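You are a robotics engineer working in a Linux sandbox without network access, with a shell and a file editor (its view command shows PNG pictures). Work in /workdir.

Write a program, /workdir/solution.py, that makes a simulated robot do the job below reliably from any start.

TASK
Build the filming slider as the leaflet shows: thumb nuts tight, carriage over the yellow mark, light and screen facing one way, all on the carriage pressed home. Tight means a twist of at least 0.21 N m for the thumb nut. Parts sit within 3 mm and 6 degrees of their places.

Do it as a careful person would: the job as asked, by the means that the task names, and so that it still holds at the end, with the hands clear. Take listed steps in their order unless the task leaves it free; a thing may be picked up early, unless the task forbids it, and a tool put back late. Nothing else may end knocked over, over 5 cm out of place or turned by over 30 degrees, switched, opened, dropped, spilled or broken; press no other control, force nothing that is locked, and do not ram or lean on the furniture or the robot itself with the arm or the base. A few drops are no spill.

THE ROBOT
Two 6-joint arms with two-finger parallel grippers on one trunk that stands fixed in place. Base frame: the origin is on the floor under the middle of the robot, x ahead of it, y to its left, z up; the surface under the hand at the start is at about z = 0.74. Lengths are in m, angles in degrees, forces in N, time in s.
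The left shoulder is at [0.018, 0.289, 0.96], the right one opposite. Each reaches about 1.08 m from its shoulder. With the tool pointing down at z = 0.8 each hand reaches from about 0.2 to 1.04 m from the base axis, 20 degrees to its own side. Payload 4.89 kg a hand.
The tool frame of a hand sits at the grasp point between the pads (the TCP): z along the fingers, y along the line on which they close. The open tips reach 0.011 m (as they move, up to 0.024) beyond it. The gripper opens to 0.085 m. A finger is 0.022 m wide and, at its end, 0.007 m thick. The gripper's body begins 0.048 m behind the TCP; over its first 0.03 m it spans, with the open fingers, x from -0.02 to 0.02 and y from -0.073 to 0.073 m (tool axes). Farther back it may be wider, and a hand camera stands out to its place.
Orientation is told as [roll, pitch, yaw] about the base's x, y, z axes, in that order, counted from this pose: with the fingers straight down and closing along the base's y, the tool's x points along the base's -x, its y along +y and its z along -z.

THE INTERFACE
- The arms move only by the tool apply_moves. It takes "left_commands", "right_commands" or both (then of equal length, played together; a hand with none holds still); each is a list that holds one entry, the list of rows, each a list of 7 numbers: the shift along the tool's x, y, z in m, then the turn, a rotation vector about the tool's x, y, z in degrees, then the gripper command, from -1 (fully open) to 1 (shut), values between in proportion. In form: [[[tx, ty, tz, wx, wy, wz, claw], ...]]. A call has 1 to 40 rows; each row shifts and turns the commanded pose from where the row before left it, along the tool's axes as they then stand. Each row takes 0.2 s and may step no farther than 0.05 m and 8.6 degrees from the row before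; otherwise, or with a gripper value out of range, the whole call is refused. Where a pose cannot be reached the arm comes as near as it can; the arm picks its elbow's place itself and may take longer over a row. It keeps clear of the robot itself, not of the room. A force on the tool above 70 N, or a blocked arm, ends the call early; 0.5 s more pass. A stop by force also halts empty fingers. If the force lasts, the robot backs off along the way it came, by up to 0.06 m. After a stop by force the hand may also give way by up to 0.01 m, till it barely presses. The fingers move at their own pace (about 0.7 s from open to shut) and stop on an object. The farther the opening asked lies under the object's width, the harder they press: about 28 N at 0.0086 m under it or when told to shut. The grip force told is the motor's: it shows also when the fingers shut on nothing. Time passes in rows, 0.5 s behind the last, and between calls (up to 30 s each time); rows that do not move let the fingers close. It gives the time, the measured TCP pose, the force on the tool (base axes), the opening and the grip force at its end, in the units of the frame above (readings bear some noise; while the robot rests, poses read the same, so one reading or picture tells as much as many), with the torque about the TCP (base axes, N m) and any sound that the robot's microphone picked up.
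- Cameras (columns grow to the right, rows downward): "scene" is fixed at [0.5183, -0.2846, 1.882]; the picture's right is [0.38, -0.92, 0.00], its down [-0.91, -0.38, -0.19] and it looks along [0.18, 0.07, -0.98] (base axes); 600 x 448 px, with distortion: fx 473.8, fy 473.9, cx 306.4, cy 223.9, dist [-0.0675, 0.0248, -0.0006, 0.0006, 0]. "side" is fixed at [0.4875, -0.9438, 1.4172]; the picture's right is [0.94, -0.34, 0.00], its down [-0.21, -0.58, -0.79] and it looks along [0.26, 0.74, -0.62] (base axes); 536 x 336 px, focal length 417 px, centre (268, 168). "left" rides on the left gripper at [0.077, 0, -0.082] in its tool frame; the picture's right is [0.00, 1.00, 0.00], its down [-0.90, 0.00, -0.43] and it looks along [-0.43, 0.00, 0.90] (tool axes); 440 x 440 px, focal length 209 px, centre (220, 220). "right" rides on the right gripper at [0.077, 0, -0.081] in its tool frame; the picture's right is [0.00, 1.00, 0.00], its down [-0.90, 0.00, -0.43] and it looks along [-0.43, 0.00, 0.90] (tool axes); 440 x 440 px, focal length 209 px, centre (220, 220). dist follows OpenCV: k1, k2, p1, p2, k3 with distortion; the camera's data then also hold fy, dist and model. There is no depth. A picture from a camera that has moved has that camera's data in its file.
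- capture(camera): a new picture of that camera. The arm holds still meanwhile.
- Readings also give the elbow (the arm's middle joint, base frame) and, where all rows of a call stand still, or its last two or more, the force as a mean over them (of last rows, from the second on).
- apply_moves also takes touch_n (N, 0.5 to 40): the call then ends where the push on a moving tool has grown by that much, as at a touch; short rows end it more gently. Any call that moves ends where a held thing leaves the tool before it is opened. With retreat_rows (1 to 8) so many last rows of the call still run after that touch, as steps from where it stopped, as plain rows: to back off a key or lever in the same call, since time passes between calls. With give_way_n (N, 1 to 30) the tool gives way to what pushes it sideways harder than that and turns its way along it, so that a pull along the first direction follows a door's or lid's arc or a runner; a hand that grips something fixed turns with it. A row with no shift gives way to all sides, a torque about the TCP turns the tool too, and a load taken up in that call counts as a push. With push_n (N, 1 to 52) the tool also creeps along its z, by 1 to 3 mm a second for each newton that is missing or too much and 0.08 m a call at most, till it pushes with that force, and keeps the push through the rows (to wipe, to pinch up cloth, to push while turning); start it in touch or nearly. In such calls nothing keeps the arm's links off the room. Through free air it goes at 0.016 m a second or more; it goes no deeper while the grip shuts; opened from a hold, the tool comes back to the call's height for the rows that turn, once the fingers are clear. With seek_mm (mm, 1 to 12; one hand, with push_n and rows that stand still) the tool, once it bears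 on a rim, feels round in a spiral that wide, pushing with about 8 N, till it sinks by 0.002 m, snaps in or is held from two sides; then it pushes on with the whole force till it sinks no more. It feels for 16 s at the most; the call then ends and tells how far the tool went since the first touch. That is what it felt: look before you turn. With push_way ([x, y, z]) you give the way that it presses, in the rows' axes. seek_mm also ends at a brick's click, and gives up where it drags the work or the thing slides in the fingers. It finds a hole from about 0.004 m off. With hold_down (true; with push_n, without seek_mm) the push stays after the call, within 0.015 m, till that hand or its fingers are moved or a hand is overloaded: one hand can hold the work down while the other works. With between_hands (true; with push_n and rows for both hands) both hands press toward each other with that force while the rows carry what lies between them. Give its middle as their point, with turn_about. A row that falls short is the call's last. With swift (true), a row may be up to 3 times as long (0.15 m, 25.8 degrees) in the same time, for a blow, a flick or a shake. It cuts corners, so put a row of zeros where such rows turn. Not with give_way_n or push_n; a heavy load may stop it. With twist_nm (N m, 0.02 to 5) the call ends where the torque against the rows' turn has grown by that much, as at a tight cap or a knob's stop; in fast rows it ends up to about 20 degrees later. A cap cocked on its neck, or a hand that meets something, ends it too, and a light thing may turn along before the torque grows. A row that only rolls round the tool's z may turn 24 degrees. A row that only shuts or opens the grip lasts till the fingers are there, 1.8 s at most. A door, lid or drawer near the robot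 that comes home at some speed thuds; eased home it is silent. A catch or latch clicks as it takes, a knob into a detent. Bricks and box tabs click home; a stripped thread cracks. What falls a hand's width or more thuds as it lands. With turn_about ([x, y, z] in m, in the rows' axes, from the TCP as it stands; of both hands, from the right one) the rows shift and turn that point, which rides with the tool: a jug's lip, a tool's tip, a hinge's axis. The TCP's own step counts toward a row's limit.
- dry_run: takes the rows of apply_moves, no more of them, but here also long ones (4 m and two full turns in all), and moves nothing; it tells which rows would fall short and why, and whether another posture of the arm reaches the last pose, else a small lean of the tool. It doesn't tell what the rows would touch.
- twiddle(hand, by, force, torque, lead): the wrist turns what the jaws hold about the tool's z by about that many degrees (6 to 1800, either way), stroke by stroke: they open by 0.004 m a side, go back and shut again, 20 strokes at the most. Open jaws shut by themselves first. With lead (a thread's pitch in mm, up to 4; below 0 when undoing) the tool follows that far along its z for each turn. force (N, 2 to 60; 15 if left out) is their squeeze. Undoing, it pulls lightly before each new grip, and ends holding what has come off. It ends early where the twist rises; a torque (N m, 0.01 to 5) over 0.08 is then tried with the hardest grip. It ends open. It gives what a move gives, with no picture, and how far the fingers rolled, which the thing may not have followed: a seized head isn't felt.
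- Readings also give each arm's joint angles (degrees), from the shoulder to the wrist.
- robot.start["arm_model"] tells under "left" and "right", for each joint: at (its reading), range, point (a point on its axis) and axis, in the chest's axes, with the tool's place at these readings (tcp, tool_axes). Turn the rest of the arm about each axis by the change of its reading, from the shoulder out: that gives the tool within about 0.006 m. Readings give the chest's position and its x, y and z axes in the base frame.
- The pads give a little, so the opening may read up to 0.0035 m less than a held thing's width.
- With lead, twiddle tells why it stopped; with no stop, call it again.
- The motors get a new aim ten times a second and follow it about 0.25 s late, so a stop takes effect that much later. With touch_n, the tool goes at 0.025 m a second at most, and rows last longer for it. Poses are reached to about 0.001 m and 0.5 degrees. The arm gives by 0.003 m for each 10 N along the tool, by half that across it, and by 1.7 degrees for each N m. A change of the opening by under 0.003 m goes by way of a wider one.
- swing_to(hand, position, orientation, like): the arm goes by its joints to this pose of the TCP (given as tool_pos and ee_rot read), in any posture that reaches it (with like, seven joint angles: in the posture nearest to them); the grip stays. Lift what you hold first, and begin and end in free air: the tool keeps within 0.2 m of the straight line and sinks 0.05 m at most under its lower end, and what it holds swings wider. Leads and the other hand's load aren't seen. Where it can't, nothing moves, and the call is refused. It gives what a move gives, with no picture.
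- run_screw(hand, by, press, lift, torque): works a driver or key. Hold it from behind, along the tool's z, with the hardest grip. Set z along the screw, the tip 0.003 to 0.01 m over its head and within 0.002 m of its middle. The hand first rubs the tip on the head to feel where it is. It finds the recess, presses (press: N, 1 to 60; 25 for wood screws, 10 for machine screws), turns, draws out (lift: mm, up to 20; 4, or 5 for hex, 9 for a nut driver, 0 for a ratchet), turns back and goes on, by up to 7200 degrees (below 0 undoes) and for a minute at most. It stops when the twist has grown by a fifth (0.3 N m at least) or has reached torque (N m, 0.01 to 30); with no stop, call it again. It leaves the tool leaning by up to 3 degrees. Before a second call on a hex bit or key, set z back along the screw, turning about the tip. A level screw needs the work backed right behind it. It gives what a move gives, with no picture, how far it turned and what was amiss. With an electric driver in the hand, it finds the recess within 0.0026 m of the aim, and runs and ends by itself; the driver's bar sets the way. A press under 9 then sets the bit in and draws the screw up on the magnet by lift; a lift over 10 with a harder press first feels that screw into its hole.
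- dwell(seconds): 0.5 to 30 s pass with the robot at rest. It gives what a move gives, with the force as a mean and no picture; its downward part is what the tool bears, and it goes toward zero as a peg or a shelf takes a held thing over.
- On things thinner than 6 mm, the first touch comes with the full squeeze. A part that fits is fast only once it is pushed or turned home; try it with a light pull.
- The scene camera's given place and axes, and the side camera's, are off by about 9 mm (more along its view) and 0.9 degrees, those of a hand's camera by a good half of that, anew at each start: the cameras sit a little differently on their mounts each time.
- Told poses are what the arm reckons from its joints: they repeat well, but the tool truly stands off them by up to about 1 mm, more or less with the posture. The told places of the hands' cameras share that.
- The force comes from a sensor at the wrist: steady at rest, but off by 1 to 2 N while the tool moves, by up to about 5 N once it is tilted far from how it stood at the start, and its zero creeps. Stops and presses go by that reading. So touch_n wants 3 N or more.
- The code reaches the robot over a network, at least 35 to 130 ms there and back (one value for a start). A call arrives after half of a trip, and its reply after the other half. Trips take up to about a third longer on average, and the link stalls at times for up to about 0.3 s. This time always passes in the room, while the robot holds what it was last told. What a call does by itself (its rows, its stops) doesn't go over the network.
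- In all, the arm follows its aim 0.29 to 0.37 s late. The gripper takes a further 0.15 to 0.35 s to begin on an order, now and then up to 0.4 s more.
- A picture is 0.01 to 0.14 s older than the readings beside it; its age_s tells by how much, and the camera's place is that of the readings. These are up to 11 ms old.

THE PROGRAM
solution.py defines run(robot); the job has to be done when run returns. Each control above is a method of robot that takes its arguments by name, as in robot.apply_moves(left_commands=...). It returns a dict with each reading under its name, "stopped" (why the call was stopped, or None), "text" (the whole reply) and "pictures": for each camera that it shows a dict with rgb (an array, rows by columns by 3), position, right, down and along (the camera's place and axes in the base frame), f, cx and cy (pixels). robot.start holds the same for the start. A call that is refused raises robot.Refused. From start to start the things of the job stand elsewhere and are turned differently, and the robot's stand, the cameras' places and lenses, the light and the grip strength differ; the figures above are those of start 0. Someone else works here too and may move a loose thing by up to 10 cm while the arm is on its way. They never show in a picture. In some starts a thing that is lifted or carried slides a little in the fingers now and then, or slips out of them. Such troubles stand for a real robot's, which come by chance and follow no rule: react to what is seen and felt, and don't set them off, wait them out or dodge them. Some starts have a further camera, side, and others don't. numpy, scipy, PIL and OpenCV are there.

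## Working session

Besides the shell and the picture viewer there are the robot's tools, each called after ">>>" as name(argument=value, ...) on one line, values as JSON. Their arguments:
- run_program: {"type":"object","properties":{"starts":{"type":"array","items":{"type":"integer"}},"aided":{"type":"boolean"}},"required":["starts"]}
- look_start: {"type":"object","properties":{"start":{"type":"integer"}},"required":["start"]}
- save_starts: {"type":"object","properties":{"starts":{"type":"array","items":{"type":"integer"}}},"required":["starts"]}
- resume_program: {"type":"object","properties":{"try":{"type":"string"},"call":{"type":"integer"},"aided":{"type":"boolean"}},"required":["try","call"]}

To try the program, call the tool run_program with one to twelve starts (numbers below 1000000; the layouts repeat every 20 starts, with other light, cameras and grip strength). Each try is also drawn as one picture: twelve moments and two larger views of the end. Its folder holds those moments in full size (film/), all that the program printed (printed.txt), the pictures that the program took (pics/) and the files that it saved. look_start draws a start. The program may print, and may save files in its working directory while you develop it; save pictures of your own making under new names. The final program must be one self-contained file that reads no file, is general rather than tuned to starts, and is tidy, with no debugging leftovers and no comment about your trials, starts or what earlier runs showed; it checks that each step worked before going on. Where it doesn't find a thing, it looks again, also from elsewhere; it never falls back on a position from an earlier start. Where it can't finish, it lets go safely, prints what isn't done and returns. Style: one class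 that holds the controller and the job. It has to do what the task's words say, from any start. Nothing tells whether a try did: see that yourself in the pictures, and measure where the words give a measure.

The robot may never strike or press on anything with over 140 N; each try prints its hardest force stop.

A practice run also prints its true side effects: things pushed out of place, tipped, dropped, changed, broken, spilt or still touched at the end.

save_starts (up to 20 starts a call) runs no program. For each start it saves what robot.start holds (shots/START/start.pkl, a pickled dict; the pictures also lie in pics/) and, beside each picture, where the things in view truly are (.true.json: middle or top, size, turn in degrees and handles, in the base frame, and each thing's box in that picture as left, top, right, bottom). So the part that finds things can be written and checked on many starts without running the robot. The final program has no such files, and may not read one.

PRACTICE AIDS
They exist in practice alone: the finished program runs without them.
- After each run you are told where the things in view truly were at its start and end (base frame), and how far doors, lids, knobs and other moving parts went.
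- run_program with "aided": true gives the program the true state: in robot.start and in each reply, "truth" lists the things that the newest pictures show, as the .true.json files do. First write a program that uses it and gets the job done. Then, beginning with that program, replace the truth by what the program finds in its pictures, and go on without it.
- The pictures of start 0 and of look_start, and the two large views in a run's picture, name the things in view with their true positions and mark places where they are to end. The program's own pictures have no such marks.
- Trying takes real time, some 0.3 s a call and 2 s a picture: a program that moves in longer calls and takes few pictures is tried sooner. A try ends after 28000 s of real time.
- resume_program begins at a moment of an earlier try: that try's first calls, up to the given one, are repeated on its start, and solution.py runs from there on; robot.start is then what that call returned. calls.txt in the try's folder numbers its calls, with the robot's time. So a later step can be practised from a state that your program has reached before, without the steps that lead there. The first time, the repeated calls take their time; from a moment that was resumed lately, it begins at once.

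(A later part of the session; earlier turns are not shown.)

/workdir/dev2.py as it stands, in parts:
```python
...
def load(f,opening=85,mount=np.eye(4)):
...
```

```bash
cd /workdir && cat src/e_job.py; cat src/z_dev.py
```

```text
    def survey(self):
        """Finds the bed, calibrates both cameras on it, and finds the leaflet and the parts."""
        bed = self.bed
        for hand in HANDS:
            self.fly(hand, hand_pose([0.62, 0.24 * SIDE[hand] - 0.07, self.table + 0.33]))
        far, near = [self.look(hand) for hand in HANDS], []
        score, bed.pose = max([(self.recognise([view], bed), bed.pose) for view in far], key=lambda pair: pair[0])
        bed.pose = pose(*bed.pose[:3, 3], wrap(yaw_of(bed.pose) + 90, 180) - 90)
        self.things.append(bed)
        middle = bed.pose[:3, 3]
        for hand in HANDS:
            s = SIDE[hand]
            for offset, distance, yaw, lean in (((-0.08, 0.33 * s, 0), 0.33, 40 * s, 0),
                                                ((0.14, 0.3 * s, 0), 0.37, -20 * s, 0),
                                                ((0.1, 0.05 * s, 0), 0.42, -10 * s, 12)):
                far.append(self.look_at(hand, middle + offset, distance, yaw, lean))
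            for distance, yaw, lean in ((0.25, -90 * s, 0), (0.24, 0, 20), (0.22, 90 * s, 0)):
                near.append(self.look_at(hand, carry(bed.pose, [-0.13 * s, 0, 0.012]), distance, yaw, lean))
        self.calibrate(far, near)
        self.take_stock(far, near)

    def calibrate(self, far, near):
        """Finds how the cameras sit on the hands, and the table's height."""
        for hand in HANDS:
            self.mounts[hand] = rough_mount([view for view in far + near if view.hand == hand])
        for view in far + near:
            view.camera = view.told @ self.mounts[view.hand]
            view.open = ~grow(silhouette(view, view.gripper, view.tool), 5)
        self.recognise(far[:2], self.bed)
        self.bed.pose = pose(*self.bed.pose[:3, 3], wrap(yaw_of(self.bed.pose) + 90, 180) - 90)
        fit_mounts(far, self.bed, self.mounts, (6, 5, 4, 3, 3))
        fit_mounts(far + near, self.bed, self.mounts, (5, 4, 3, 3, 2, 2, 2) * 2)
        self.table = self.bed.pose[2, 3]

    def take_stock(self, far, near):
        """Finds the leaflet, the parts and their holders in the views."""
        leaflet = new_thing("leaflet", leaflet_pose(far, self.bed)[1] @ LEAFLET_SLOPE)
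        self.settle(far, leaflet)
        self.things += [leaflet, new_thing("prop", leaflet.pose @ inv(LEAFLET_SLOPE))]
        for name in KIT:
            thing = new_thing(name)
            thing.score = self.recognise(far, thing)
            if thing.score < 0.2:
                raise Trouble("the %s was not found" % name)
            self.things.append(thing)
            if name in PALE_SIDE and facing(far + near, thing, self.things) < 0:
                thing.pose = thing.pose @ pose(yaw=180)
        rails, (phone,) = self.loose("rail"), self.loose("phone")
        self.things.append(new_thing("rack", pose(*(rails[0].pose + rails[1].pose)[:2, 3] / 2, self.table,
                                                  yaw_of(rails[0].pose))))
        self.things.append(new_thing("stand", pose(*phone.pose[:2, 3], self.table, yaw_of(phone.pose))))
        spots = np.array([thing.pose[:2, 3] for thing in self.things if thing.name in KIT])
        self.area = spots.min(0), spots.max(0)

    def loose(self, name):
        return [thing for thing in self.things if thing.name == name and not thing.support]

    # ---- choosing a hand and a grip

    @staticmethod
    def grasps(thing, leans):
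        """Ways to hold a thing: the tool's pose in the thing's frame, the width there, and a cost."""
        for rank, grip in enumerate(KINDS[thing.name].grips):
            for turn in (0, 180) if thing.period else range(0, 360, 20):
                for lean in leans:
                    height = grip.tip + 0.011 * abs(np.sin((grip.lean + lean) * DEG))
                    tips = pose(yaw=grip.yaw + turn) @ hand_pose([-grip.aside, 0, height], 0, grip.lean + lean)
                    yield Record(pose=tips @ pose(z=-fingertip(grip.width)), width=grip.width,
                                 cost=abs(lean) + 3 * rank)

    def strain(self, hand, thing, at, grasp, rise):
        """How awkward it is to hold the thing at a pose and to rise from there; infinite if it cannot be done."""
        T = at @ grasp.pose
        if not (self.reaches(hand, T) and self.reaches(hand, shifted(T, z=rise))):
            return np.inf
        if touching(HAND_BODY, T, thing.shape, at, 0.012):
            return np.inf
        way = [shifted(T, z=z) for z in np.linspace(0, rise, 4)]
        if not all(self.clear(hand, step, grasp.width + GAP, 0.0015, [thing]) for step in way):
            return np.inf
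        posture = self.posture(hand, way[-1])
        cramped = not self.clear(hand, T, grasp.width + GAP, 0.007, [thing])
        return 5 * cramped + (posture.roll / 70) ** 2 + 8 * ramp(posture.spare, 0.08, 0) + abs(posture.heading) / 30

    def plan(self, thing, goal, rise, leans, hands=HANDS, start=None):
        """The best hand and grasp that take the thing to the goal or a pose that looks the same, or None."""
        start = thing.pose if start is None else start
        goals = [goal @ pose(yaw=yaw) for yaw in range(0, 360, thing.period or 20)]
        best = None
        for grasp in sorted(self.grasps(thing, leans), key=lambda g: g.cost):
            for hand in hands:
                cost = grasp.cost + self.strain(hand, thing, start, grasp, thing.shape.high[2] + 0.02)
                for at in goals:
                    if cost < (best.cost if best else np.inf):
                        total = cost + self.strain(hand, thing, at, grasp, rise)
                        if total < (best.cost if best else np.inf):
                            best = Record(thing=thing, hand=hand, grasp=grasp, turn=inv(goal) @ at, cost=total)
        return best

    # ---- taking a part

    def sight(self, hand, thing):
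        """Looks at a loose thing from where the hand is and fits its pose."""
        view = self.look(hand)
        self.settle([view], thing, 0.004)
        self.note("sight", thing.name, self.rating([view], thing))
        if self.rating([view], thing) < 0.15:
            raise Trouble("the %s is not where it was" % thing.name)
        return view

    def pick(self, hand, thing, grasp):
        """Takes a thing from the table and lifts it."""
        def above(height):
            return shifted(thing.pose @ grasp.pose, z=height)

        views = []
        if thing.name == "rail" or thing.name in PALE_SIDE:
            heading = self.posture(hand, above(0)).heading
            self.look_at(hand, carry(thing.pose, thing.shape.middle), 0.28,
                         heading + wrap(yaw_of(thing.pose) + 90 - heading, 180), look=False)
            views.append(self.sight(hand, thing))
            if thing.name in PALE_SIDE:
                self.note("facing", facing(views, thing, self.things))
        over = thing.shape.high[2] - carry(grasp.pose, [0, 0, fingertip(grasp.width)])[2] + 0.012
        self.set_opening(hand, FULL_OPENING)
        self.travel(hand, self.drawn_in(hand, above(over + 0.06)))
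        self.sight(hand, thing)
        self.set_opening(hand, grasp.width + GAP)
        self.move(hand, above(over), step=0.015, rest=2)
        self.sight(hand, thing)
        self.move(hand, above(over - 0.005))
        if self.move(hand, above(0), step=0.005, touch_n=7):
            self.move(hand, above(over))
            raise Trouble("the fingers met something beside the %s" % thing.name)
        self.move(hand, above(0))
        self.grip(hand, grasp.width - 0.005 if thing.name == "windscreen" else 0)
        if not -0.006 < self.opening(hand) - grasp.width < 0.003:
            raise Trouble("the fingers did not close on the %s" % thing.name)
        before = thing.pose
        thing.pose = shifted(thing.pose, *(-self.tool(hand)[:3, 1] * (inv(self.tool(hand)) @ thing.pose)[1, 3]))
        view = self.look(hand)
        self.settle([view], thing)
        self.note("match", edge_match(view, thing, self.things))
        self.note("grasped", self.opening(hand), untwist(inv(before) @ thing.pose), untwist(inv(self.tool(hand) @ inv(grasp.pose)) @ thing.pose))
        self.held[hand] = Record(thing=thing, seat=inv(self.tool(hand)) @ thing.pose, grasp=grasp,
                                 trace=traced(view, thing, self.things))
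        if self.move(hand, shifted(self.tool(hand), z=0.035), step=0.008):
            raise Trouble("the %s did not come up" % thing.name)

    # ---- putting a part on

    def restack(self):
        """Puts the slider's parts, as known, back on their places on the level bed."""
        self.bed.pose = pose(*self.bed.pose[:2, 3], self.table, yaw_of(self.bed.pose))
        for thing in self.built[1:]:
            thing.pose = thing.support.pose @ thing.place

    def gauge(self, view, support):
        """Fits the slider as a whole, then what rides on the rails, then the support alone."""
        self.restack()
        before = self.bed.pose
        fit([view], self.built, self.things, (2, 2, 0.6), (0.1, 0.1, 0.7), self.bed.pose)
        self.note("bed", untwist(inv(before) @ self.bed.pose))
        names = [thing.name for thing in self.built]
        if "carriage" in names:
            tower = self.built[names.index("carriage"):]
            fit([view], tower, self.things, (3, 0.4, 0.3), (0.3, 0.2, 0.4), tower[0].pose)
            tower[0].place[0, 3] = (inv(self.bed.pose) @ tower[0].pose)[0, 3]
            self.note("tower", untwist(inv(self.bed.pose) @ tower[0].pose))
        if support.support:
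            before = support.pose
            fit([view], [support], self.things, (0.5, 0.5, 0.2), (0.2, 0.2, 0.6), support.pose, (3, 2, 2))
            self.note("support", untwist(inv(before) @ support.pose))

    def check_hold(self, hand, view):
        """Finds whether the held part sits as it was taken, has sunk in the fingers, or has also turned."""
        held, tool = self.held[hand], self.tool(hand)
        others = [thing for thing in self.things if thing is not held.thing]
        pads = hand_pose(carry(tool, [0, 0, fingertip(held.grasp.width) - 0.005]), hand_angles(tool)[0])
        sunk = [np.r_[0, 0, z * MM, 0, 0, 0] for z in (2, 4, 6, 9)]
        turned = [np.r_[x * MM, 0, z * MM, 0, tilt * DEG, 0] for z in (0, 3, 6)
                  for x, tilt in ((-3, 0), (3, 0), (0, -4), (0, 4), (0, -10), (0, 10))]
        best = (-1, None)
        for kicks, shift, turn, doubt in (([], 0.1, 0.1, 0), (sunk, (0.15, 0.15, 3), 0.15, 0.12),
                                          (turned, (2, 0.3, 3), (0.3, 3, 0.3), 0.25)):
            trace = Record(shape=held.trace, pose=tool @ held.seat)
            score = best_fit([view], trace, others, kicks, shift, turn, pads, (3, 3, 2, 2))
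            self.note("hold", score, untwist(inv(pads) @ trace.pose @ inv(held.seat) @ inv(tool) @ pads))
            if score - doubt > best[0]:
                best = (score - doubt, trace.pose)
                if doubt:
                    self.note("SLID", doubt)
            if score > 0.8:
                break
        held.seat = inv(tool) @ best[1]
        self.follow()

    def put_on(self, hand, support, place, travel):
        """Brings the held part over its place, slides it on by touch and presses it home."""
        held = self.held[hand]
        thing = held.thing

        def above(height):
            return shifted(support.pose @ place @ inv(held.seat), z=height)

        def left():
            return untwist(inv(support.pose @ place) @ thing.pose)

        self.travel(hand, self.drawn_in(hand, above(travel + 0.03)))
        for gap in (0.018, 0.008):
            self.move(hand, above(travel + gap), step=0.005, rest=2)
            view = self.look(hand)
            self.check_hold(hand, view)
            self.gauge(view, support)
            self.note("hover", left())
        for gap in (0.005, 0.004, 0.003, 0.002):
            step = untwist(inv(self.tool(hand)) @ above(travel + gap))
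            gain = 1 if norm(left()[:2]) > 0.0015 else 0.6
            self.move(hand, self.tool(hand) @ twist(step * (gain, gain, 1, 0.6, 0.6, 0.6)), step=0.002, rest=1)
            self.note("near", left())
            if norm(left()[:2]) < 0.0004:
                break
        self.sounds = []
        if travel > 0.02:
            self.sink(hand, left()[2] - 0.008, 0.002, 4)
            self.note("down1", left())
        self.sink(hand, left()[2] + 0.004, 0.0006, 4)
        self.note("down", left(), self.sounds)
        if left()[2] > travel - 0.002 and thing.name != "nut":
            self.play(hand, self.still(hand, 6), push_n=8, push_way=self.downward(hand))
            self.note("nudged", left())
        if left()[2] > travel - 0.002 and thing.name != "nut":
            self.play(hand, self.still(hand, 5), push_n=10, seek_mm=3, push_way=self.downward(hand))
            self.note("seek", left())
        if thing.name == "nut":
            self.screw(hand, left)
        else:
            for force in (7, 11, 16, 22):
                if left()[2] < 0.0015 and (support is self.bed or "snap" in self.sounds):
                    break
                self.sink(hand, left()[2] + 0.012, 0.0006, force)
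                self.note("pressed", force, left(), self.sounds)
        self.held[hand] = None
        thing.support, thing.place = support, place.copy()
        self.built.append(thing)
        self.grip(hand, held.grasp.width + GAP)
        self.move(hand, shifted(self.tool(hand), z=thing.shape.high[2] + 0.012), step=0.01)
        self.set_opening(hand, FULL_OPENING)
        self.travel(hand, self.drawn_in(hand, shifted(self.tool(hand), z=0.04)))
        view = self.look(hand)
        self.gauge(view, support)
        fit([view], [thing], self.things, 2, 2, thing.pose)
        self.note("placed", thing.name, left(), edge_match(view, thing, self.things), self.sounds)
        self.restack()

    def sink(self, hand, depth, step, force):
        """Lowers the hand till it pushes with the force."""
        return self.move(hand, shifted(self.tool(hand), z=-depth), step=step, touch_n=force)

    def downward(self, hand):
        return [float(-c) for c in self.tool(hand)[2, :3]]

    def screw(self, hand, left):
        for _ in range(8):
            self.act("twiddle", hand=hand, by=1800, force=15, torque=0.3, lead=1.0)
            self.note("twiddle", left())
            if self.state["stopped"]:
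                break

    def build(self):
        if not self.things:
            self.survey()
        for name, under, at, travel in STEPS[len(self.built) - 1:]:
            self.checkpoint()
            support = next(thing for thing in self.built if thing.name == under)
            place, travel = pose(*MM * np.array(at)), travel * MM
            leans = (0,) if name == "nut" else (0, -12, 12, 22, -22)
            plans = [self.plan(thing, support.pose @ place, travel + 0.02, leans) for thing in self.loose(name)]
            plan = min(filter(None, plans), key=lambda p: p.cost)
            self.note("STEP", name, plan.hand, hand_angles(plan.thing.pose @ plan.grasp.pose), plan.cost)
            self.pick(plan.hand, plan.thing, plan.grasp)
            self.put_on(plan.hand, support, place @ plan.turn, travel)
        for hand in HANDS:
            self.fly(hand, self.home(hand))


def _fmt(a):
    if isinstance(a, np.ndarray) and a.shape == (6,):
        return "[%.2f %.2f %.2f | %.2f %.2f %.2f]" % (*(a[:3] * 1000), *(a[3:] / DEG))
    if isinstance(a, (float, np.floating)):
        return "%.4g" % a
    if isinstance(a, (tuple, list, np.ndarray)):
        return "(" + " ".join(_fmt(x) for x in a) + ")"
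    return str(a)


class Dev(SliderBuilder):
    def __init__(self, robot):
        import pickle, base64
        saved = pickle.loads(base64.b64decode(RESUME)) if RESUME and "arm_model" not in robot.start or RESUME and robot.start["clock"] > 1 else None
        if saved:
            robot.start["arm_model"] = saved["arm_model"]
        super().__init__(robot)
        self.arm_model = robot.start["arm_model"]
        self.states = {}
        self.logf = open("log.txt", "w")
        self.calls = 0
        self.pending = []
        self.record = []
        if saved:
            self.__dict__.update(saved)
            for t in self.things:
                t.shape = KINDS[t.name].shape
            for t, step in zip(self.built[1:], STEPS):
                t.place[2, 3] = step[2][2] * MM

    def checkpoint(self):
        import pickle
        shapes = [t.shape for t in self.things]
        for t in self.things:
            t.shape = None
        keep = {k: v for k, v in self.__dict__.items() if k not in ("robot", "state", "logf", "pending", "record", "states")}
        self.states[self.calls] = pickle.dumps(keep)
        for t, shape in zip(self.things, shapes):
            t.shape = shape
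        self.note("CHECKPOINT", self.calls)

    def note(self, *a):
        self.logf.write(" ".join(_fmt(x) for x in a) + "\n")
        self.logf.flush()

    def flush(self):
        for n, v in self.pending:
            self.record.append(dict(n=n, hand=v.hand, told=v.told, camera=v.camera, tool=v.tool, f=v.f, centre=v.centre,
                                    opening=v.opening, held=v.held,
                                    things=[(t.name, t.pose.copy()) for t in self.things if t.pose is not None]))
        self.pending = []

    def act(self, control, **arguments):
        self.flush()
        self.calls += 1
        s = super().act(control, **arguments)
        if control == "capture":
            self.note("   #%d" % self.calls, "look", arguments["camera"], s.get("heard", ""), "" if self.calls > 3 else list(s))
            return s
        hand = arguments.get("hand") or ("left" if "left_commands" in arguments else "right")
        rows = arguments.get(hand + "_commands", [[]])[0]
        extra = {k: v for k, v in arguments.items() if not k.endswith("_commands") and k not in ("hand", "push_way")}
        self.note("   #%d" % self.calls, "%.1f" % s["clock"], control[:5], hand[0], len(rows), extra or "", s[hand + "_tool_pos"], "F",
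                  s[hand + "_contact_force"], "T", s[hand + "_torque"], "w", s[hand + "_grip_width"], s[hand + "_finger_force"],
                  (s["stopped"] or "")[:70])
        odd = ""
        lines = [l for l in s["text"].split("\n") if not l.startswith(("left", "right", "chest", "clock", "stopped in row", "hardest"))]
        if odd or lines:
            self.note("      >", odd, lines)
        return s

    def look(self, hand):
        v = super().look(hand)
        v.opening = self.opening(hand)
        v.held = self.held[hand].thing.name if self.held[hand] else None
        self.pending.append((self.calls, v))
        return v


def run(robot):
    import pickle, traceback, time
    b = Dev(robot)
    t0 = time.process_time()
    try:
        b.build()
    except Exception:
        print(traceback.format_exc()[-900:])
        b.note(traceback.format_exc())
    finally:
        b.flush()
        print("built", len(b.built) - 1, "calls", b.calls, "cpu %.0f" % (time.process_time() - t0))
        pickle.dump(dict(views=b.record, mounts=b.mounts, table=b.table, states=b.states), open("record.pkl", "wb"))
```

```bash
cd /workdir && ls runs && cat dev3.py t10.py rec.py && ls runs/011* && cat runs/012*/log.txt | cut -c1-220 | head -150
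```

```text
002_start2
003_start2
004_start2
005_start2
006_start0
006_start11
006_start16
006_start18
006_start2
006_start3
007_start3
008_start3
009_start3
010_start2
011_start2
012_start2
013_start2
014_start2
015_start2
import json,glob,sys,pickle,time
exec(open('/workdir/dev2.py').read())
exec(compile(open('/workdir/src/d_class.py').read()+open('/workdir/src/e_job.py').read(),'class','exec'))
class Fake:
    def __init__(s,n): s.start=pickle.load(open(f'/workdir/shots/{n%20}/start.pkl','rb'))
def truth(n):
    T={}
    for f in glob.glob(f'/workdir/shots/{n%20}/pics/*.true.json'):
        for t in json.load(open(f))['things']: T[(t['name'],tuple(t['centre']))]=t
    return list(T.values())
def mkview(b,d,opening=85):
    v=Record(**d); v.camera=v.told@b.mounts[v.hand]; v.channels=edge_channels(v.rgb); v.gripper=gripper_shape(opening)
    v.open=~grow(silhouette(v,v.gripper,v.tool),6)
    t=tints(v.rgb); tt=table_tint(t,v.open)
    if tt is not None: b.tint[v.hand]=tt
    v.colours=colour_maps(t-b.tint[v.hand]); return v
def offline(n,run='006'):
    b=SliderBuilder(Fake(n))
    bed,ds=pickle.load(open(f'/workdir/runs/{run}_start{n}/survey.pkl','rb'))
    b.bed.pose=bed; b.things=[b.bed]; b.note=lambda *a:None
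    return b,[mkview(b,d) for d in ds]
def report(b,n):
    tr=truth(n); out=[]
    for t in b.things:
        c=[x for x in tr if NAMES.get(x['name'])==t.name]
        m=carry(t.pose,t.shape.middle)
        if not c: out.append('%s %s %.0f'%(t.name,np.round(m,3),yaw_of(t.pose))); continue
        x=min(c,key=lambda x:norm(m[:2]-x['centre'][:2]))
        out.append('%s %s y%.1f r%.2f'%(t.name,np.round((m-x['centre'])*1000,1),wrap(yaw_of(t.pose)-x['yaw'],t.period or 1) if t.period else 0,getattr(t,'score',0)))
    print('\n'.join(out))
exec(open('dev3.py').read())
np.set_printoptions(suppress=True,precision=2,linewidth=150)
for n in map(int,sys.argv[1:]):
    b,views=offline(n)
    far=[v for k,v in enumerate(views) if k<2 or (k-2)%6<3]; near=[v for k,v in enumerate(views) if not(k<2 or (k-2)%6<3)]
    t0=time.time()
    b.calibrate(far,near); b.take_stock(far,near); print(n,time.time()-t0, 'min score',min((round(t.score,2),t.name) for t in b.things if hasattr(t,'score')))
    for name, under, at, travel in STEPS:
        t0=time.time()
        support = next(thing for thing in b.built if thing.name == under)
        place, travel = pose(*MM * np.array(at)), travel * MM
        leans = (0,) if name == "nut" else (0, -12, 12, 22, -22)
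        plans = list(filter(None,[b.plan(thing, support.pose @ place, travel + 0.02, leans) for thing in b.loose(name)]))
        if plans:
            p=min(plans,key=lambda p:p.cost); t=p.thing
            print('  ',name,p.hand,np.array(hand_angles(t.pose@p.grasp.pose)),np.array(hand_angles(support.pose@place@p.turn@p.grasp.pose)),p.grasp.width,round(p.cost,1),round(time.time()-t0,1))
        else: t=b.loose(name)[0]; print('  ',name,'NONE')
        t.support,t.place=support,place; b.built.append(t); b.restack()
exec(open('/workdir/dev3.py').read())
import os
np.set_printoptions(suppress=True,precision=2,linewidth=170)
def record(run):
    d=glob.glob(f'/workdir/runs/{run}*')[0]
    R=pickle.load(open(d+'/record.pkl','rb'))
    files=sorted(f for f in glob.glob(d+'/pics/*.png') if not os.path.basename(f).startswith('000_'))
    files.sort(key=lambda f:int(os.path.basename(f).split('_')[0]))
    files=[f for f in files if 'left' in f or 'right' in f]
    files=files[-len(R["views"]):]
    R['by']={r['n']:dict(r,file=f) for r,f in zip(R['views'],files)}
    return R
_tint={}
def getview(R,n):
    r=R['by'][n]; rgb=np.array(Image.open(r['file']).convert('RGB'))
    v=Record(name='#%d %s'%(n,r['held'] or ''),hand=r['hand'],told=r['told'],camera=r['told']@R['mounts'][r['hand']],rgb=rgb,channels=edge_channels(rgb),f=r['f'],centre=r['centre'],tool=r['tool'],gripper=gripper_shape(round(r['opening']/MM)),opening=r['opening'],held=r['held'])
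    v.open=~grow(silhouette(v,v.gripper,v.tool),6)
    t=tints(rgb); tt=table_tint(t,v.open)
    if tt is not None: _tint[v.hand]=tt
    v.colours=colour_maps(t-_tint[v.hand])
    things=[new_thing(name,T) for name,T in r['things']]
    return v,things
if __name__=='__main__':
    a=sys.argv[1:]
    opt=dict(x.split('=') for x in a if '=' in x); a=[x for x in a if '=' not in x]
    R=record(a[0]); ims=[]
    half=float(opt.get('half',220)); N=int(opt.get('N',560)); c=np.array(eval(opt.get('c','220,220')))
    for n in a[1:]:
        v,things=getview(R,int(n))
        show=[t for t in things if t.name not in ('leaflet','prop')]
        if 'raw' in opt: show=[new_thing('nut',pose(z=9))]
        ims.append(overlay(v,show,things,half=half,centre=c,N=N))
    sheet(ims,'/workdir/v/r.png',int(opt.get('cols',3)))
calls.txt
film
film.png
log.txt
pics
printed.txt
record.pkl
solution.py
CHECKPOINT 335
STEP phone right (-71.95 -2.091e-12) 2.852
   #336 906.0 apply r 13  (0.6749 -0.4904 0.9588) F (-0.1 -0.4 -0.3) T (0.05 0 0) w 0.0851 0 
   #337 look right  
sight phone 0.3768
facing 0.5799
   #338 910.3 apply r 16  (0.6999 -0.48 0.9092) F (-0.4 0.1 -0.2) T (0 -0.06 0.01) w 0.0851 0.2 
   #339 look right  
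sight phone 0.4726
   #340 912.4 apply r 6  (0.7006 -0.4793 0.8496) F (0.1 0.2 -0.4) T (0 0.03 0) w 0.0188 0 
   #341 look right  
sight phone 0.5697
   #342 913.5 apply r 1  (0.7006 -0.4803 0.8444) F (0.2 -0.1 -0.6) T (0.03 0.04 -0.01) w 0.0188 0 
   #343 915.5 apply r 6 {'touch_n': 7} (0.7015 -0.4794 0.8154) F (-0.1 0.2 -0.3) T (0.01 -0.01 0.03) w 0.0188 0.1 
   #344 916.4 apply r 1  (0.7012 -0.4804 0.8155) F (0.4 0 -0.3) T (0.01 0.07 0.02) w 0.0188 0 
   #345 918.2 apply r 2  (0.7011 -0.4805 0.8154) F (-0.6 -0.1 -0.4) T (-0.04 0.06 -0.01) w 0.0079 42.5 
   #346 look right  
match (0.8677 73)
grasped 0.0079 [-0.02 1.28 0.00 | -0.00 -0.00 0.16] [-0.53 0.85 -0.37 | -0.10 0.00 0.01]
   #347 920.1 apply r 5  (0.7008 -0.4803 0.8497) F (0.2 0.3 -2.4) T (-0.01 0.03 0) w 0.0079 43 
   #348 926.5 apply r 28  (0.5886 -0.1457 1.017) F (0 -0.3 -2.7) T (0.06 -0.01 0) w 0.0079 43.2 
   #349 928.2 apply r 5  (0.5883 -0.1446 1.004) F (-0.3 -0.2 -2.2) T (0.04 -0.05 0.03) w 0.0079 42.8 
   #350 look right  
hold 0.7456 [0.02 -0.03 0.01 | -0.01 0.01 -0.02]
hold 0.7689 [0.04 -0.06 0.18 | -0.02 0.01 -0.02]
hold 0.8061 [0.15 -0.16 -0.07 | -0.05 0.12 -0.02]
bed [0.18 0.22 -0.26 | -0.15 0.07 -0.08]
tower [-0.52 0.48 30.58 | -0.03 0.21 179.76]
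support [0.00 -0.08 0.01 | -0.00 0.00 -0.09]
hover [0.66 1.01 101.00 | -0.17 -0.04 0.40]
   #351 930.7 apply r 5  (0.5882 -0.1452 0.9928) F (-0.3 0.2 -2.1) T (-0.01 -0.04 0.02) w 0.0079 42.6 
   #352 look right  
hold 0.7848 [0.01 -0.02 0.00 | -0.01 0.01 -0.01]
hold 0.7813 [0.02 -0.05 0.07 | -0.01 0.01 -0.01]
hold 0.7882 [0.10 -0.12 -0.09 | -0.04 0.09 -0.01]
bed [0.11 -0.14 -0.21 | -0.14 0.07 0.01]
tower [-0.49 0.39 30.58 | -0.02 -0.04 -179.94]
support [0.02 -0.10 0.02 | 0.02 -0.02 -0.10]
hover [0.17 0.65 90.04 | -0.06 0.01 0.11]
   #353 932.7 apply r 3  (0.5887 -0.1453 0.9904) F (0.1 0.2 -2) T (-0.02 0.01 0.02) w 0.0079 42.9 
near [0.19 0.77 87.65 | 0.44 -0.09 0.11]
   #354 933.8 apply r 2  (0.5887 -0.1451 0.9889) F (0.1 -0.1 -2.2) T (0.03 0.03 0) w 0.0079 42.9 
near [0.27 0.14 86.15 | -0.07 0.01 -0.39]
   #355 942.6 apply r 40 {'touch_n': 4} (0.5884 -0.1453 0.9094) F (-0.1 0.1 -2.3) T (0.01 0.01 0.03) w 0.0079 42.8 
down1 [-0.06 0.19 6.65 | -0.07 0.01 -0.39]
   #356 946.2 apply r 18 {'touch_n': 4} (0.5884 -0.1456 0.9032) F (0.1 -0.2 -0.3) T (0.01 -0.01 0.01) w 0.0079 43 stopped in row 15 (right hand): the force on the tool changed by as mu
down [-0.50 0.17 0.45 | -0.06 0.11 -0.39] ()
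   #357 948.2 apply r 21 {'touch_n': 7} (0.5885 -0.1455 0.9032) F (0.1 -0.1 0.4) T (-0.03 0 0) w 0.0079 42.2 stopped in row 8 (right hand): the force on the tool changed by as muc
pressed 7 [-0.40 0.07 0.45 | -0.06 0.11 -0.39] ()
   #358 951.0 apply r 21 {'touch_n': 11} (0.5886 -0.1455 0.9032) F (-0.4 0 0.1) T (-0.03 -0.07 0.02) w 0.0079 43.3 stopped in row 11 (right hand): the force on the tool changed by as mu
pressed 11 [-0.40 -0.03 0.45 | -0.06 0.11 -0.39] ()
   #359 954.3 apply r 21 {'touch_n': 16} (0.5887 -0.1454 0.9032) F (-0.4 -0.2 0.8) T (-0.03 0.04 0.05) w 0.0079 42.6 stopped in row 14 (right hand): the force on the tool changed by as mu
pressed 16 [-0.30 -0.13 0.45 | -0.06 0.11 -0.29] ()
   #360 958.2 apply r 21 {'touch_n': 22} (0.5888 -0.145 0.903) F (-0.4 -0.1 1) T (-0.04 0.03 0.04) w 0.0079 42.8 stopped in row 17 (right hand): the force on the tool changed by as mu
      >  (heard: pop)
pressed 22 [0.10 -0.24 0.25 | -0.06 0.11 -0.29] (pop)
   #361 959.8 apply r 2  (0.5887 -0.145 0.9027) F (0 0.3 -0.8) T (-0.01 0 0) w 0.0195 0 
   #362 962.3 apply r 9  (0.5883 -0.1453 0.9853) F (-0.1 -0.2 -0.4) T (0.03 -0.01 -0.01) w 0.0195 0 
   #363 964.4 apply r 3  (0.5889 -0.1454 1.026) F (0.1 0 -1) T (0.03 0.03 -0.01) w 0.0851 0.1 
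   #364 look right  
bed [0.14 0.36 -0.33 | -0.23 -0.01 -0.04]
tower [-0.53 0.42 30.63 | -0.02 0.18 -179.98]
support [0.05 -0.08 0.02 | -0.06 -0.03 0.06]
placed phone [-0.31 0.08 -0.18 | 0.08 1.06 -0.20] (0.9906 99) (pop)
CHECKPOINT 364
STEP bar right (91.84 -1.597e-13) 3.357
   #365 968.2 apply r 12  (0.7222 -0.1876 0.8578) F (0.2 -0.1 -0.4) T (0.03 0.02 0) w 0.0851 0.1 
   #366 look right  
sight bar 0.6065
   #367 970.5 apply r 7  (0.7213 -0.1882 0.7971) F (0.1 0.2 0.1) T (-0.01 0.02 0.01) w 0.0353 0 
   #368 look right  
sight bar 0.5514
   #369 971.9 apply r 1  (0.7215 -0.1883 0.7931) F (0.2 -0.3 -0.3) T (0.07 0.03 0) w 0.0353 0 
   #370 973.8 apply r 6 {'touch_n': 7} (0.7215 -0.1885 0.7642) F (0.2 0.1 -0.4) T (0.01 0.02 0.01) w 0.0353 0 
   #371 974.8 apply r 1  (0.7214 -0.1885 0.7641) F (-0.1 -0.2 -0.6) T (0.06 -0.01 0.01) w 0.0353 0.1 
   #372 976.5 apply r 2  (0.7214 -0.1885 0.7642) F (-0.3 0.3 0.4) T (-0.31 -0.02 -0.03) w 0.0241 42.7 
   #373 look right  
match (0.8442 253)
grasped 0.0241 [-0.13 0.79 -0.00 | -0.00 0.00 0.01] [0.18 0.61 0.63 | -0.00 0.00 0.06]
   #374 978.4 apply r 5  (0.7213 -0.1884 0.7996) F (0.2 0.1 -1.8) T (0.01 0.04 -0.01) w 0.0241 42.2 
   #375 981.7 apply r 12  (0.588 -0.1459 0.9683) F (0.3 -0.2 -1.6) T (0.06 0.05 0.01) w 0.0241 42.5 
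   #376 983.4 apply r 5  (0.5882 -0.1459 0.9562) F (0.3 -0.2 -1.5) T (0.04 0.03 0.01) w 0.0241 42.5 
   #377 look right  
hold 0.9241 [0.07 0.04 0.04 | 0.00 0.04 -0.00]
bed [0.08 -0.31 -0.18 | -0.04 0.01 0.09]
tower [-0.42 0.66 30.54 | 0.00 -0.09 -180.00]
support [0.00 0.00 0.00 | 0.00 -0.00 -0.00]
hover [0.15 -0.31 27.93 | -0.29 -0.05 0.15]
   #378 985.6 apply r 5  (0.5876 -0.1456 0.9462) F (-0.3 -0.3 -1.1) T (0.07 -0.03 0.01) w 0.0241 43.1 
   #379 look right  
hold 0.932 [-0.01 -0.01 -0.01 | -0.01 0.00 0.00]
bed [-0.16 0.19 0.17 | -0.03 0.01 -0.07]
tower [-0.66 0.59 30.54 | -0.00 0.06 179.94]
support [0.00 -0.00 0.00 | -0.00 0.00 -0.00]
hover [-0.01 0.48 17.39 | 0.14 0.25 -0.22]
   #380 987.3 apply r 3  (0.5877 -0.1457 0.9434) F (0 -0.3 -1.4) T (0.08 0.01 0.02) w 0.0241 43 
near [-0.11 0.38 14.59 | 0.14 0.25 -0.22]
   #381 993.5 apply r 31 {'touch_n': 4} (0.5881 -0.1455 0.9295) F (0.2 -0.2 0) T (0.12 -0.05 0.01) w 0.0241 42.7 stopped in row 28 (right hand): the force on the tool changed by as mu
      >  (heard: snap)
down [0.13 -0.08 0.69 | 0.04 0.15 -0.22] (snap)
   #382 995.1 apply r 2  (0.5881 -0.1455 0.9295) F (0 0 -0.4) T (0.01 0.02 0) w 0.0353 0.1 
   #383 996.6 apply r 4  (0.5883 -0.1455 0.9644) F (0 0 -0.8) T (0.02 0.02 -0.01) w 0.0353 0.1 
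   #384 998.7 apply r 3  (0.5881 -0.1456 1.004) F (0.1 -0.4 -1) T (0.07 0.03 0) w 0.0848 0 
   #385 look right  
bed [-0.03 0.05 -0.21 | -0.14 0.05 0.00]
tower [-0.67 0.47 30.68 | 0.04 -0.17 179.75]
support [-0.00 0.00 0.00 | -0.00 0.00 -0.00]
placed bar [0.01 0.06 -0.01 | 0.26 -0.25 -0.03] (0.94 258) (snap)
CHECKPOINT 385
STEP light right (2.801 1.153e-12) 2.433
   #386 1002.3 apply r 10  (0.7229 -0.0433 0.9432) F (-0.2 0 -0.2) T (0.04 -0.02 0) w 0.0848 0 
   #387 look right  
sight light 0.4138
facing 0.5144
   #388 1006.8 apply r 17  (0.7221 -0.0178 0.8869) F (0 -0.1 -0.5) T (0.04 0.01 0.01) w 0.0848 0.1 
   #389 look right  
sight light 0.649
   #390 1009.0 apply r 7  (0.722 -0.0169 0.8273) F (0 -0.1 -0.7) T (0.04 0 0.03) w 0.0333 0.1 
   #391 look right  
sight light 0.6983
   #392 1010.2 apply r 1  (0.7232 -0.0172 0.8211) F (0.4 0 -0.3) T (0.03 0.06 0.02) w 0.0333 0.1 
   #393 1012.3 apply r 7 {'touch_n': 7} (0.7223 -0.0158 0.7908) F (0 -0.5 -0.1) T (0.1 0.01 0.01) w 0.0333 0 
   #394 1013.2 apply r 1  (0.7224 -0.0167 0.7909) F (0.4 -0.1 -0.4) T (0.03 0.07 0.01) w 0.0333 0 
   #395 1015.0 apply r 2  (0.7224 -0.0167 0.791) F (0 0.2 -0.1) T (0.04 -0.03 0.01) w 0.0221 42.9 
   #396 look right  
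match (0.89 115)
grasped 0.0221 [0.50 0.19 -0.00 | -0.00 0.00 0.43] [0.58 0.85 -0.36 | -0.00 0.00 0.71]
   #397 1016.9 apply r 5  (0.7222 -0.017 0.8258) F (0.5 0.1 -1.3) T (0.01 0.07 0) w 0.0221 42.8 
   #398 1021.5 apply r 19  (0.5869 -0.1811 1.007) F (0.2 0 -1) T (0.02 0.05 0.01) w 0.0221 43 
   #399 1023.2 apply r 5  (0.588 -0.1806 0.9958) F (0.1 0.1 -0.8) T (0 0.01 0.01) w 0.0221 43.1 
   #400 look right  
hold 0.8336 [-0.03 0.04 -0.03 | -0.01 -0.01 0.02]
bed [-0.11 0.20 -0.17 | -0.01 0.01 -0.10]
tower [-0.67 0.35 30.54 | -0.01 -0.16 179.92]
support [0.01 -0.02 -0.01 | 0.00 -0.00 -0.05]
hover [0.01 0.22 29.20 | 0.20 0.19 0.27]
   #401 1025.2 apply r 4  (0.5882 -0.1808 0.9857) F (-0.4 -0.2 -1.2) T (0.06 -0.06 0) w 0.0221 43.1 
   #402 look right  
hold 0.8182 [-0.01 0.05 -0.02 | -0.01 -0.00 0.03]
bed [-0.04 0.21 -0.20 | -0.01 0.03 -0.04]
tower [-0.61 0.31 30.55 | -0.02 -0.12 179.88]
support [0.02 -0.02 -0.00 | 0.00 0.00 -0.03]
hover [-0.01 0.10 19.24 | 0.18 0.20 0.31]
   #403 1027.1 apply r 3  (0.5881 -0.1808 0.9825) F (0.1 -0.2 -0.7) T (0.06 0.02 0.01) w 0.0221 43 
near [0.45 0.19 16.05 | 0.18 -0.30 -0.19]
   #404 1028.2 apply r 2  (0.588 -0.1808 0.9824) F (-0.2 -0.3 -1) T (0.06 -0.03 0.01) w 0.0221 42.3 
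near [0.45 -0.16 15.94 | -0.32 -0.29 -0.19]
   #405 1029.3 apply r 2  (0.5877 -0.1814 0.9802) F (0.3 0 -0.4) T (0.03 0.05 0.02) w 0.0221 43 
near [-0.61 0.15 13.74 | -0.32 0.21 -0.19]
   #406 1030.5 apply r 2  (0.589 -0.1808 0.9796) F (-0.1 -0.1 -1.2) T (0.04 0 0.02) w 0.0221 43.3 
```

View /workdir/start0/pics/000_scene.png

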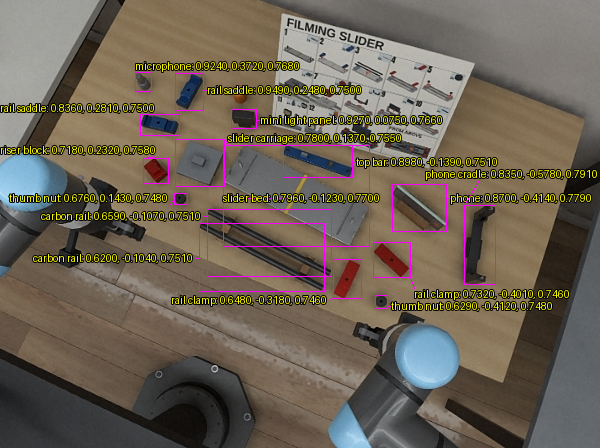

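```bash
cd /workdir && grep -E "^(STEP|down|nudged|seek|pressed|placed|twiddle)" runs/011*/log.txt runs/012*/log.txt | cut -d: -f2- | cut -c1-150; python3 -c "
import pickle
s=pickle.load(open('shots/0/start.pkl','rb'))
print(s['arm_model']['left']['range']); print(list(s))"
```

```text
STEP saddle right (21.46 -4.403e-14) 6.477
down [-0.02 0.49 0.85 | -0.16 0.22 -0.39]
pressed [0.03 0.44 0.75 | -0.26 0.12 -0.29]
placed saddle [-0.16 0.02 -0.19 | 0.17 0.21 -0.33] (0.8594 265)
STEP saddle left (70.52 -5.654e-13) 7.078
down [-0.20 -0.53 0.60 | -0.12 -0.11 0.30]
pressed [-0.36 -0.78 0.40 | -0.02 -0.01 0.20]
placed saddle [0.20 -0.15 -0.16 | 0.30 -0.52 0.43] (0.9008 264)
STEP rail right (97.97 -3.119e-12) 8.566
down [-0.36 -0.07 1.13 | -0.38 0.47 0.02]
pressed [-0.31 -0.30 0.93 | -0.68 0.37 0.02]
placed rail [0.23 -0.14 -0.49 | 0.02 -0.49 -0.12] (0.9425 148)
STEP rail right (98.02 3.196e-13) 8.572
down [-0.20 0.24 4.06 | 0.40 -0.32 -0.10]
pressed [0.66 -0.16 0.96 | 0.20 -0.22 -0.10]
placed rail [0.08 -0.02 -0.52 | 0.00 -0.36 -0.06] (0.9469 150)
STEP clamp right (-18.34 2.627e-13) 7.023
down [-0.16 -0.06 -0.70 | -0.01 -0.01 0.03]
pressed [0.24 -0.11 -0.90 | -0.11 -0.01 0.03]
placed clamp [0.00 -0.45 -0.94 | -0.38 -0.07 -0.09] (0.9394 125)
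STEP clamp right (-100.8 -2.575e-13) 7.056
down [-1.24 -0.09 9.95 | -0.08 0.12 -0.18]
pressed [-1.19 0.35 9.85 | 0.02 0.02 -0.18]
placed clamp [-0.12 0.09 0.27 | 0.14 0.03 -0.29] (0.9602 125)
STEP nut left (-8.024e-16 2.332e-13) 6.186
down [-0.49 0.40 6.53 | -0.17 0.22 -0.03]
twiddle [-1.13 0.15 4.83 | -0.77 -0.30 -149.23]
twiddle [-1.13 0.38 3.63 | -0.70 -0.56 -149.12]
twiddle [-1.32 0.56 3.54 | -0.35 0.50 -41.33]
placed nut [-0.44 -0.27 -0.56 | 0.01 -0.18 0.00] (0.9113 77)
STEP nut right (-40 2.106e-14) 5.947
down [-0.54 -0.25 6.75 | -0.25 0.12 0.04]
twiddle [-1.44 0.17 5.35 | -0.84 0.08 -138.86]
twiddle [-1.63 0.49 4.95 | -0.46 1.18 -138.66]
twiddle [-1.63 1.10 4.36 | 0.14 0.90 -44.06]
placed nut [-0.60 -0.32 -0.02 | -0.16 -0.43 0.00] (0.88 82)
STEP carriage left (-85.8 -1.241e-12) 7.982
down [0.48 -0.04 -0.64 | -0.08 0.11 0.01]
pressed [0.08 -0.54 -0.74 | -0.08 0.11 0.01]
placed carriage [0.31 0.09 0.08 | 0.04 -0.54 -0.29] (0.8322 281)
STEP riser right (60.71 1.664e-12) 2.96
down [0.35 -0.15 0.81 | -0.10 -0.34 0.18]
pressed [0.29 -0.60 0.61 | -0.20 -0.44 0.18]
placed riser [0.53 -0.89 -0.26 | -1.06 -0.30 -0.17] (0.8258 206)
STEP cradle right (13.82 -8) 8.397
down [0.09 -0.46 1.72 | -0.14 0.04 -0.17]
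pressed [0.24 -0.70 1.51 | -0.24 0.14 -0.05]
placed cradle [-0.02 -0.12 1.01 | -0.08 -0.04 0.03] (0.7597 380)
STEP phone right (-71.95 -2.091e-12) 2.852
down [-0.86 -0.41 48.88 | -0.37 0.42 -0.15]
pressed [0.22 -1.80 44.63 | -0.86 0.93 -0.16]
placed phone [-0.63 0.67 -0.11 | -0.21 -0.41 -0.53] (0.6942 96)
STEP bar right (91.84 -1.597e-13) 3.376
down [0.62 0.05 11.35 | -0.08 0.07 -0.11]
nudged [0.66 -0.50 11.25 | -0.18 0.17 -0.11]
seek [0.72 1.29 1.15 | -0.58 0.28 -0.70]
pressed [0.86 0.29 1.16 | -0.78 0.38 -0.60]
placed bar [-0.05 0.19 0.95 | 0.63 -0.08 -0.25] (0.9512 269)
STEP light right (2.801 1.153e-12) 2.409
down [-0.17 -0.14 1.72 | 0.18 0.47 -0.05]
pressed [-0.76 -0.12 1.22 | -0.02 0.57 -0.05]
placed light [0.24 0.04 -0.37 | 0.05 0.35 -0.04] (0.9858 151)
STEP microphone right (20 1.112e-12) 1.593
down [0.18 0.49 0.52 | 0.10 0.08 -0.15]
pressed [1.06 1.73 -0.17 | 0.24 -0.29 -0.15]
placed microphone [0.25 0.26 0.22 | 0.44 -0.78 0.12] (0.8738 155)
STEP windscreen left (-9.891e-26 -8.19e-14) 1.255
down [-0.40 0.27 1.53 | -0.13 0.12 -0.23]
pressed [0.23 0.44 -5.77 | -0.03 -0.28 -0.23]
placed windscreen [-0.35 0.15 1.70 | 0.07 -0.06 -0.00] (0.9899 101)
STEP phone right (-71.95 -2.091e-12) 2.852
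down1 [-0.06 0.19 6.65 | -0.07 0.01 -0.39]
down [-0.50 0.17 0.45 | -0.06 0.11 -0.39] ()
pressed 7 [-0.40 0.07 0.45 | -0.06 0.11 -0.39] ()
pressed 11 [-0.40 -0.03 0.45 | -0.06 0.11 -0.39] ()
pressed 16 [-0.30 -0.13 0.45 | -0.06 0.11 -0.29] ()
pressed 22 [0.10 -0.24 0.25 | -0.06 0.11 -0.29] (pop)
placed phone [-0.31 0.08 -0.18 | 0.08 1.06 -0.20] (0.9906 99) (pop)
STEP bar right (91.84 -1.597e-13) 3.357
down [0.13 -0.08 0.69 | 0.04 0.15 -0.22] (snap)
placed bar [0.01 0.06 -0.01 | 0.26 -0.25 -0.03] (0.94 258) (snap)
STEP light right (2.801 1.153e-12) 2.433
down [0.66 0.02 0.55 | 0.18 -0.10 0.41] (snap)
placed light [0.12 0.30 -0.12 | 0.27 0.43 -0.75] (0.9603 172) (snap)
STEP microphone right (20 1.112e-12) 1.568
down [0.44 0.14 0.15 | 0.01 0.03 0.18] (snap)
placed microphone [0.37 0.33 0.01 | 0.53 -0.95 0.02] (0.8768 152) (snap)
STEP windscreen left (-9.891e-26 -8.19e-14) 1.257
down1 [-0.04 -0.15 8.00 | -0.03 -0.26 0.08]
down [0.08 -0.36 0.00 | 0.07 -0.16 0.09] (snap)
placed windscreen [-0.19 0.08 0.53 | -0.06 -0.02 -0.00] (0.9768 102) (snap)
[[-170.0, 170.0], [-95.0, 112.0], [0.0, 0.0], [2.0, 164.0], [-66.0, 273.0], [-170.0, 170.0], [-175.0, 175.0]]
['stopped', 'text', 'clock', 'left_tool_pos', 'left_ee_rot', 'left_contact_force', 'left_torque', 'left_grip_width', 'left_finger_force', 'left_joint angles', 'left_elbow', 'right_tool_pos', 'right_ee_rot', 'right_contact_force', 'right_torque', 'right_grip_width', 'right_finger_force', 'right_joint angles', 'right_elbow', 'chest position', 'chest axes', 'pictures', 'arm_model']
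```

```bash
cd /workdir && grep -n -B12 -A6 "left the tool" runs/00[789]*/log.txt | cut -c1-230 | tail -40; ls v; cat dev2.py | head -60
```

```text
runs/009_start3/log.txt-446-   #263 773.2 apply l 6  (0.4933 0.3222 0.8041) F (1 -0.2 1.6) T (0.04 0.16 0.02) w 0.0316 0.1 
runs/009_start3/log.txt-447-   #264 look left
runs/009_start3/log.txt-448-sight carriage 0.459
runs/009_start3/log.txt-449-   #265 774.3 apply l 1  (0.4935 0.3221 0.7989) F (1.3 0.1 1.3) T (0.01 0.21 0.02) w 0.0316 0.1 
runs/009_start3/log.txt-450-   #266 775.8 apply l 4 {'touch_n': 7} (0.4928 0.3213 0.7832) F (1.2 -0.1 1.3) T (0.03 0.19 0) w 0.0316 0 
runs/009_start3/log.txt-451-   #267 776.7 apply l 1  (0.4934 0.3223 0.7834) F (0.9 -0.7 1.2) T (0.11 0.15 0.02) w 0.0316 0.1 
runs/009_start3/log.txt-452-   #268 778.5 apply l 2  (0.4933 0.3222 0.7834) F (-0.5 0.1 2.3) T (-0.19 0.15 -0.06) w 0.02 38.2 
runs/009_start3/log.txt-453-   #269 look left
runs/009_start3/log.txt-454-match (0.7696 219)
runs/009_start3/log.txt-455-grasped 0.02 [-0.31 -0.11 0.00 | 0.00 -0.00 0.12] [-0.82 0.29 -0.25 | 0.10 0.20 -0.13]
runs/009_start3/log.txt-456-hold 0.7677 [-0.04 0.00 0.01 | 0.00 0.06 -0.01] 0.7684 [-0.13 -0.00 0.16 | 0.04 0.34 -0.02]
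runs/009_start3/log.txt-457-   #270 780.7 apply l 5  (0.4934 0.322 0.8186) F (1 0.1 -1.9) T (0.01 0.17 -0.01) w 0.02 37.7 
runs/009_start3/log.txt:458:   #271 783.8 apply l 16  (0.5814 0.0287 0.875) F (0.5 -0.1 0.9) T (0.06 0.09 0.02) w 0 30.6 stopped in row 13 (left hand): the held thing left the tool; the comma
runs/009_start3/log.txt-459-Traceback (most recent call last):
runs/009_start3/log.txt-460-  File "solution.py", line 1209, in run
runs/009_start3/log.txt-461-    b.build()
runs/009_start3/log.txt-462-    ~~~~~~~^^
runs/009_start3/log.txt-463-  File "solution.py", line 1143, in build
runs/009_start3/log.txt-464-    self.put_on(plan.hand, support, place @ plan.turn, travel)
runs/009_start3/log.txt-465-    ~~~~~~~~~~~^^^^^^^^^^^^^^^^^^^^^^^^^^^^^^^^^^^^^^^^^^^^^^^
runs/009_start3/log.txt-466-  File "solution.py", line 1084, in put_on
runs/009_start3/log.txt-467-    self.travel(hand, self.drawn_in(hand, above(travel + 0.03)))
runs/009_start3/log.txt-468-    ~~~~~~~~~~~^^^^^^^^^^^^^^^^^^^^^^^^^^^^^^^^^^^^^^^^^^^^^^^^^
runs/009_start3/log.txt-469-  File "solution.py", line 790, in travel
runs/009_start3/log.txt-470-    self.fly(hand, goal)
runs/009_start3/log.txt-471-    ~~~~~~~~^^^^^^^^^^^^
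runs/009_start3/log.txt-472-  File "solution.py", line 802, in fly
runs/009_start3/log.txt-473-    raise Trouble("the %s arm was stopped on its way: %s" % (hand, stop))
runs/009_start3/log.txt:474:<run_path>.Trouble: the left arm was stopped on its way: stopped in row 13 (left hand): the held thing left the tool; the commanded pose is now the measured one
runs/009_start3/log.txt-475-
a.png
all0.png
all1.png
b.png
cal0.png
cal16.png
cal18.png
f.png
leaf.png
r.png
s0.png
sv0.png
sv2.png
import json,glob,sys,pickle,time
for _f in ('a_geom','b_kinds','c_vision'): exec(compile(open(f'/workdir/src/{_f}.py').read(),_f,'exec'))
from PIL import Image
TM=np.eye(4);TM[:3,:3]=np.array([[0,1,0],[-.9025,0,-.4307],[-.4307,0,.9025]]).T;TM[:3,3]=[.0768,0,-.0815]
def load(f,opening=85,mount=np.eye(4)):
    j=json.load(open(f[:-4]+'.json'))
    C=np.eye(4); M=np.array([j['right'],j['down'],j['along']]).T
    U,_,V=np.linalg.svd(M); C[:3,:3]=U@V; C[:3,3]=j['position']
    rgb=np.array(Image.open(f).convert('RGB'))
    v=Record(name=f.split('/')[-1][:-4],hand='left' if 'left' in f else 'right',told=C,camera=C@mount,rgb=rgb,channels=edge_channels(rgb),f=j['f'],centre=np.array([j['cx'],j['cy']])-0.5,tool=C@inv(TM),gripper=gripper_shape(opening))
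    v.open=~grow(silhouette(v,v.gripper,v.tool),6)
    t=tints(rgb);v.colours=colour_maps(t-table_tint(t,v.open))
    return v
def overlay(v,things,allthings=None,half=None,centre=None,N=600):
    pts=[visible_edges(v,t,allthings or things)[1] for t in things]
    p=np.vstack(pts)
    if centre is None: centre=(pts[0].min(0)+pts[0].max(0))/2 if len(pts[0]) else np.array([220,220])
    if half is None: half=(pts[0].max(0)-pts[0].min(0)).max()/2+12 if len(pts[0]) else 100
    z=N/(2*half)
    M=np.array([[z,0,N/2-z*centre[0]],[0,z,N/2-z*centre[1]]])
    im=cv2.warpAffine((255*(v.rgb/255.)**0.65).astype(np.uint8),M,(N,N),flags=cv2.INTER_CUBIC)
    for k,pp in enumerate(pts):
      for q in pp@M[:,:2].T+M[:,2]: cv2.circle(im,(int(q[0]*16),int(q[1]*16)),14,[(0,255,0),(255,0,255),(0,255,255)][k%3],-1,cv2.LINE_AA,4)
    cv2.putText(im,getattr(v,'name',''),(3,14),0,0.5,(255,255,0))
    return im
def sheet(ims,out,cols=3):
    while len(ims)%cols: ims.append(np.zeros_like(ims[0]))
    Image.fromarray(np.vstack([np.hstack(ims[i:i+cols]) for i in range(0,len(ims),cols)])).save(out)
NAMES={'slider bed':'bed','rail saddle':'saddle','carbon rail':'rail','rail clamp':'clamp','slider carriage':'carriage','phone':'phone','thumb nut':'nut','riser block':'riser','phone cradle':'cradle','top bar':'bar','mini light panel':'light','microphone':'microphone'}
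```

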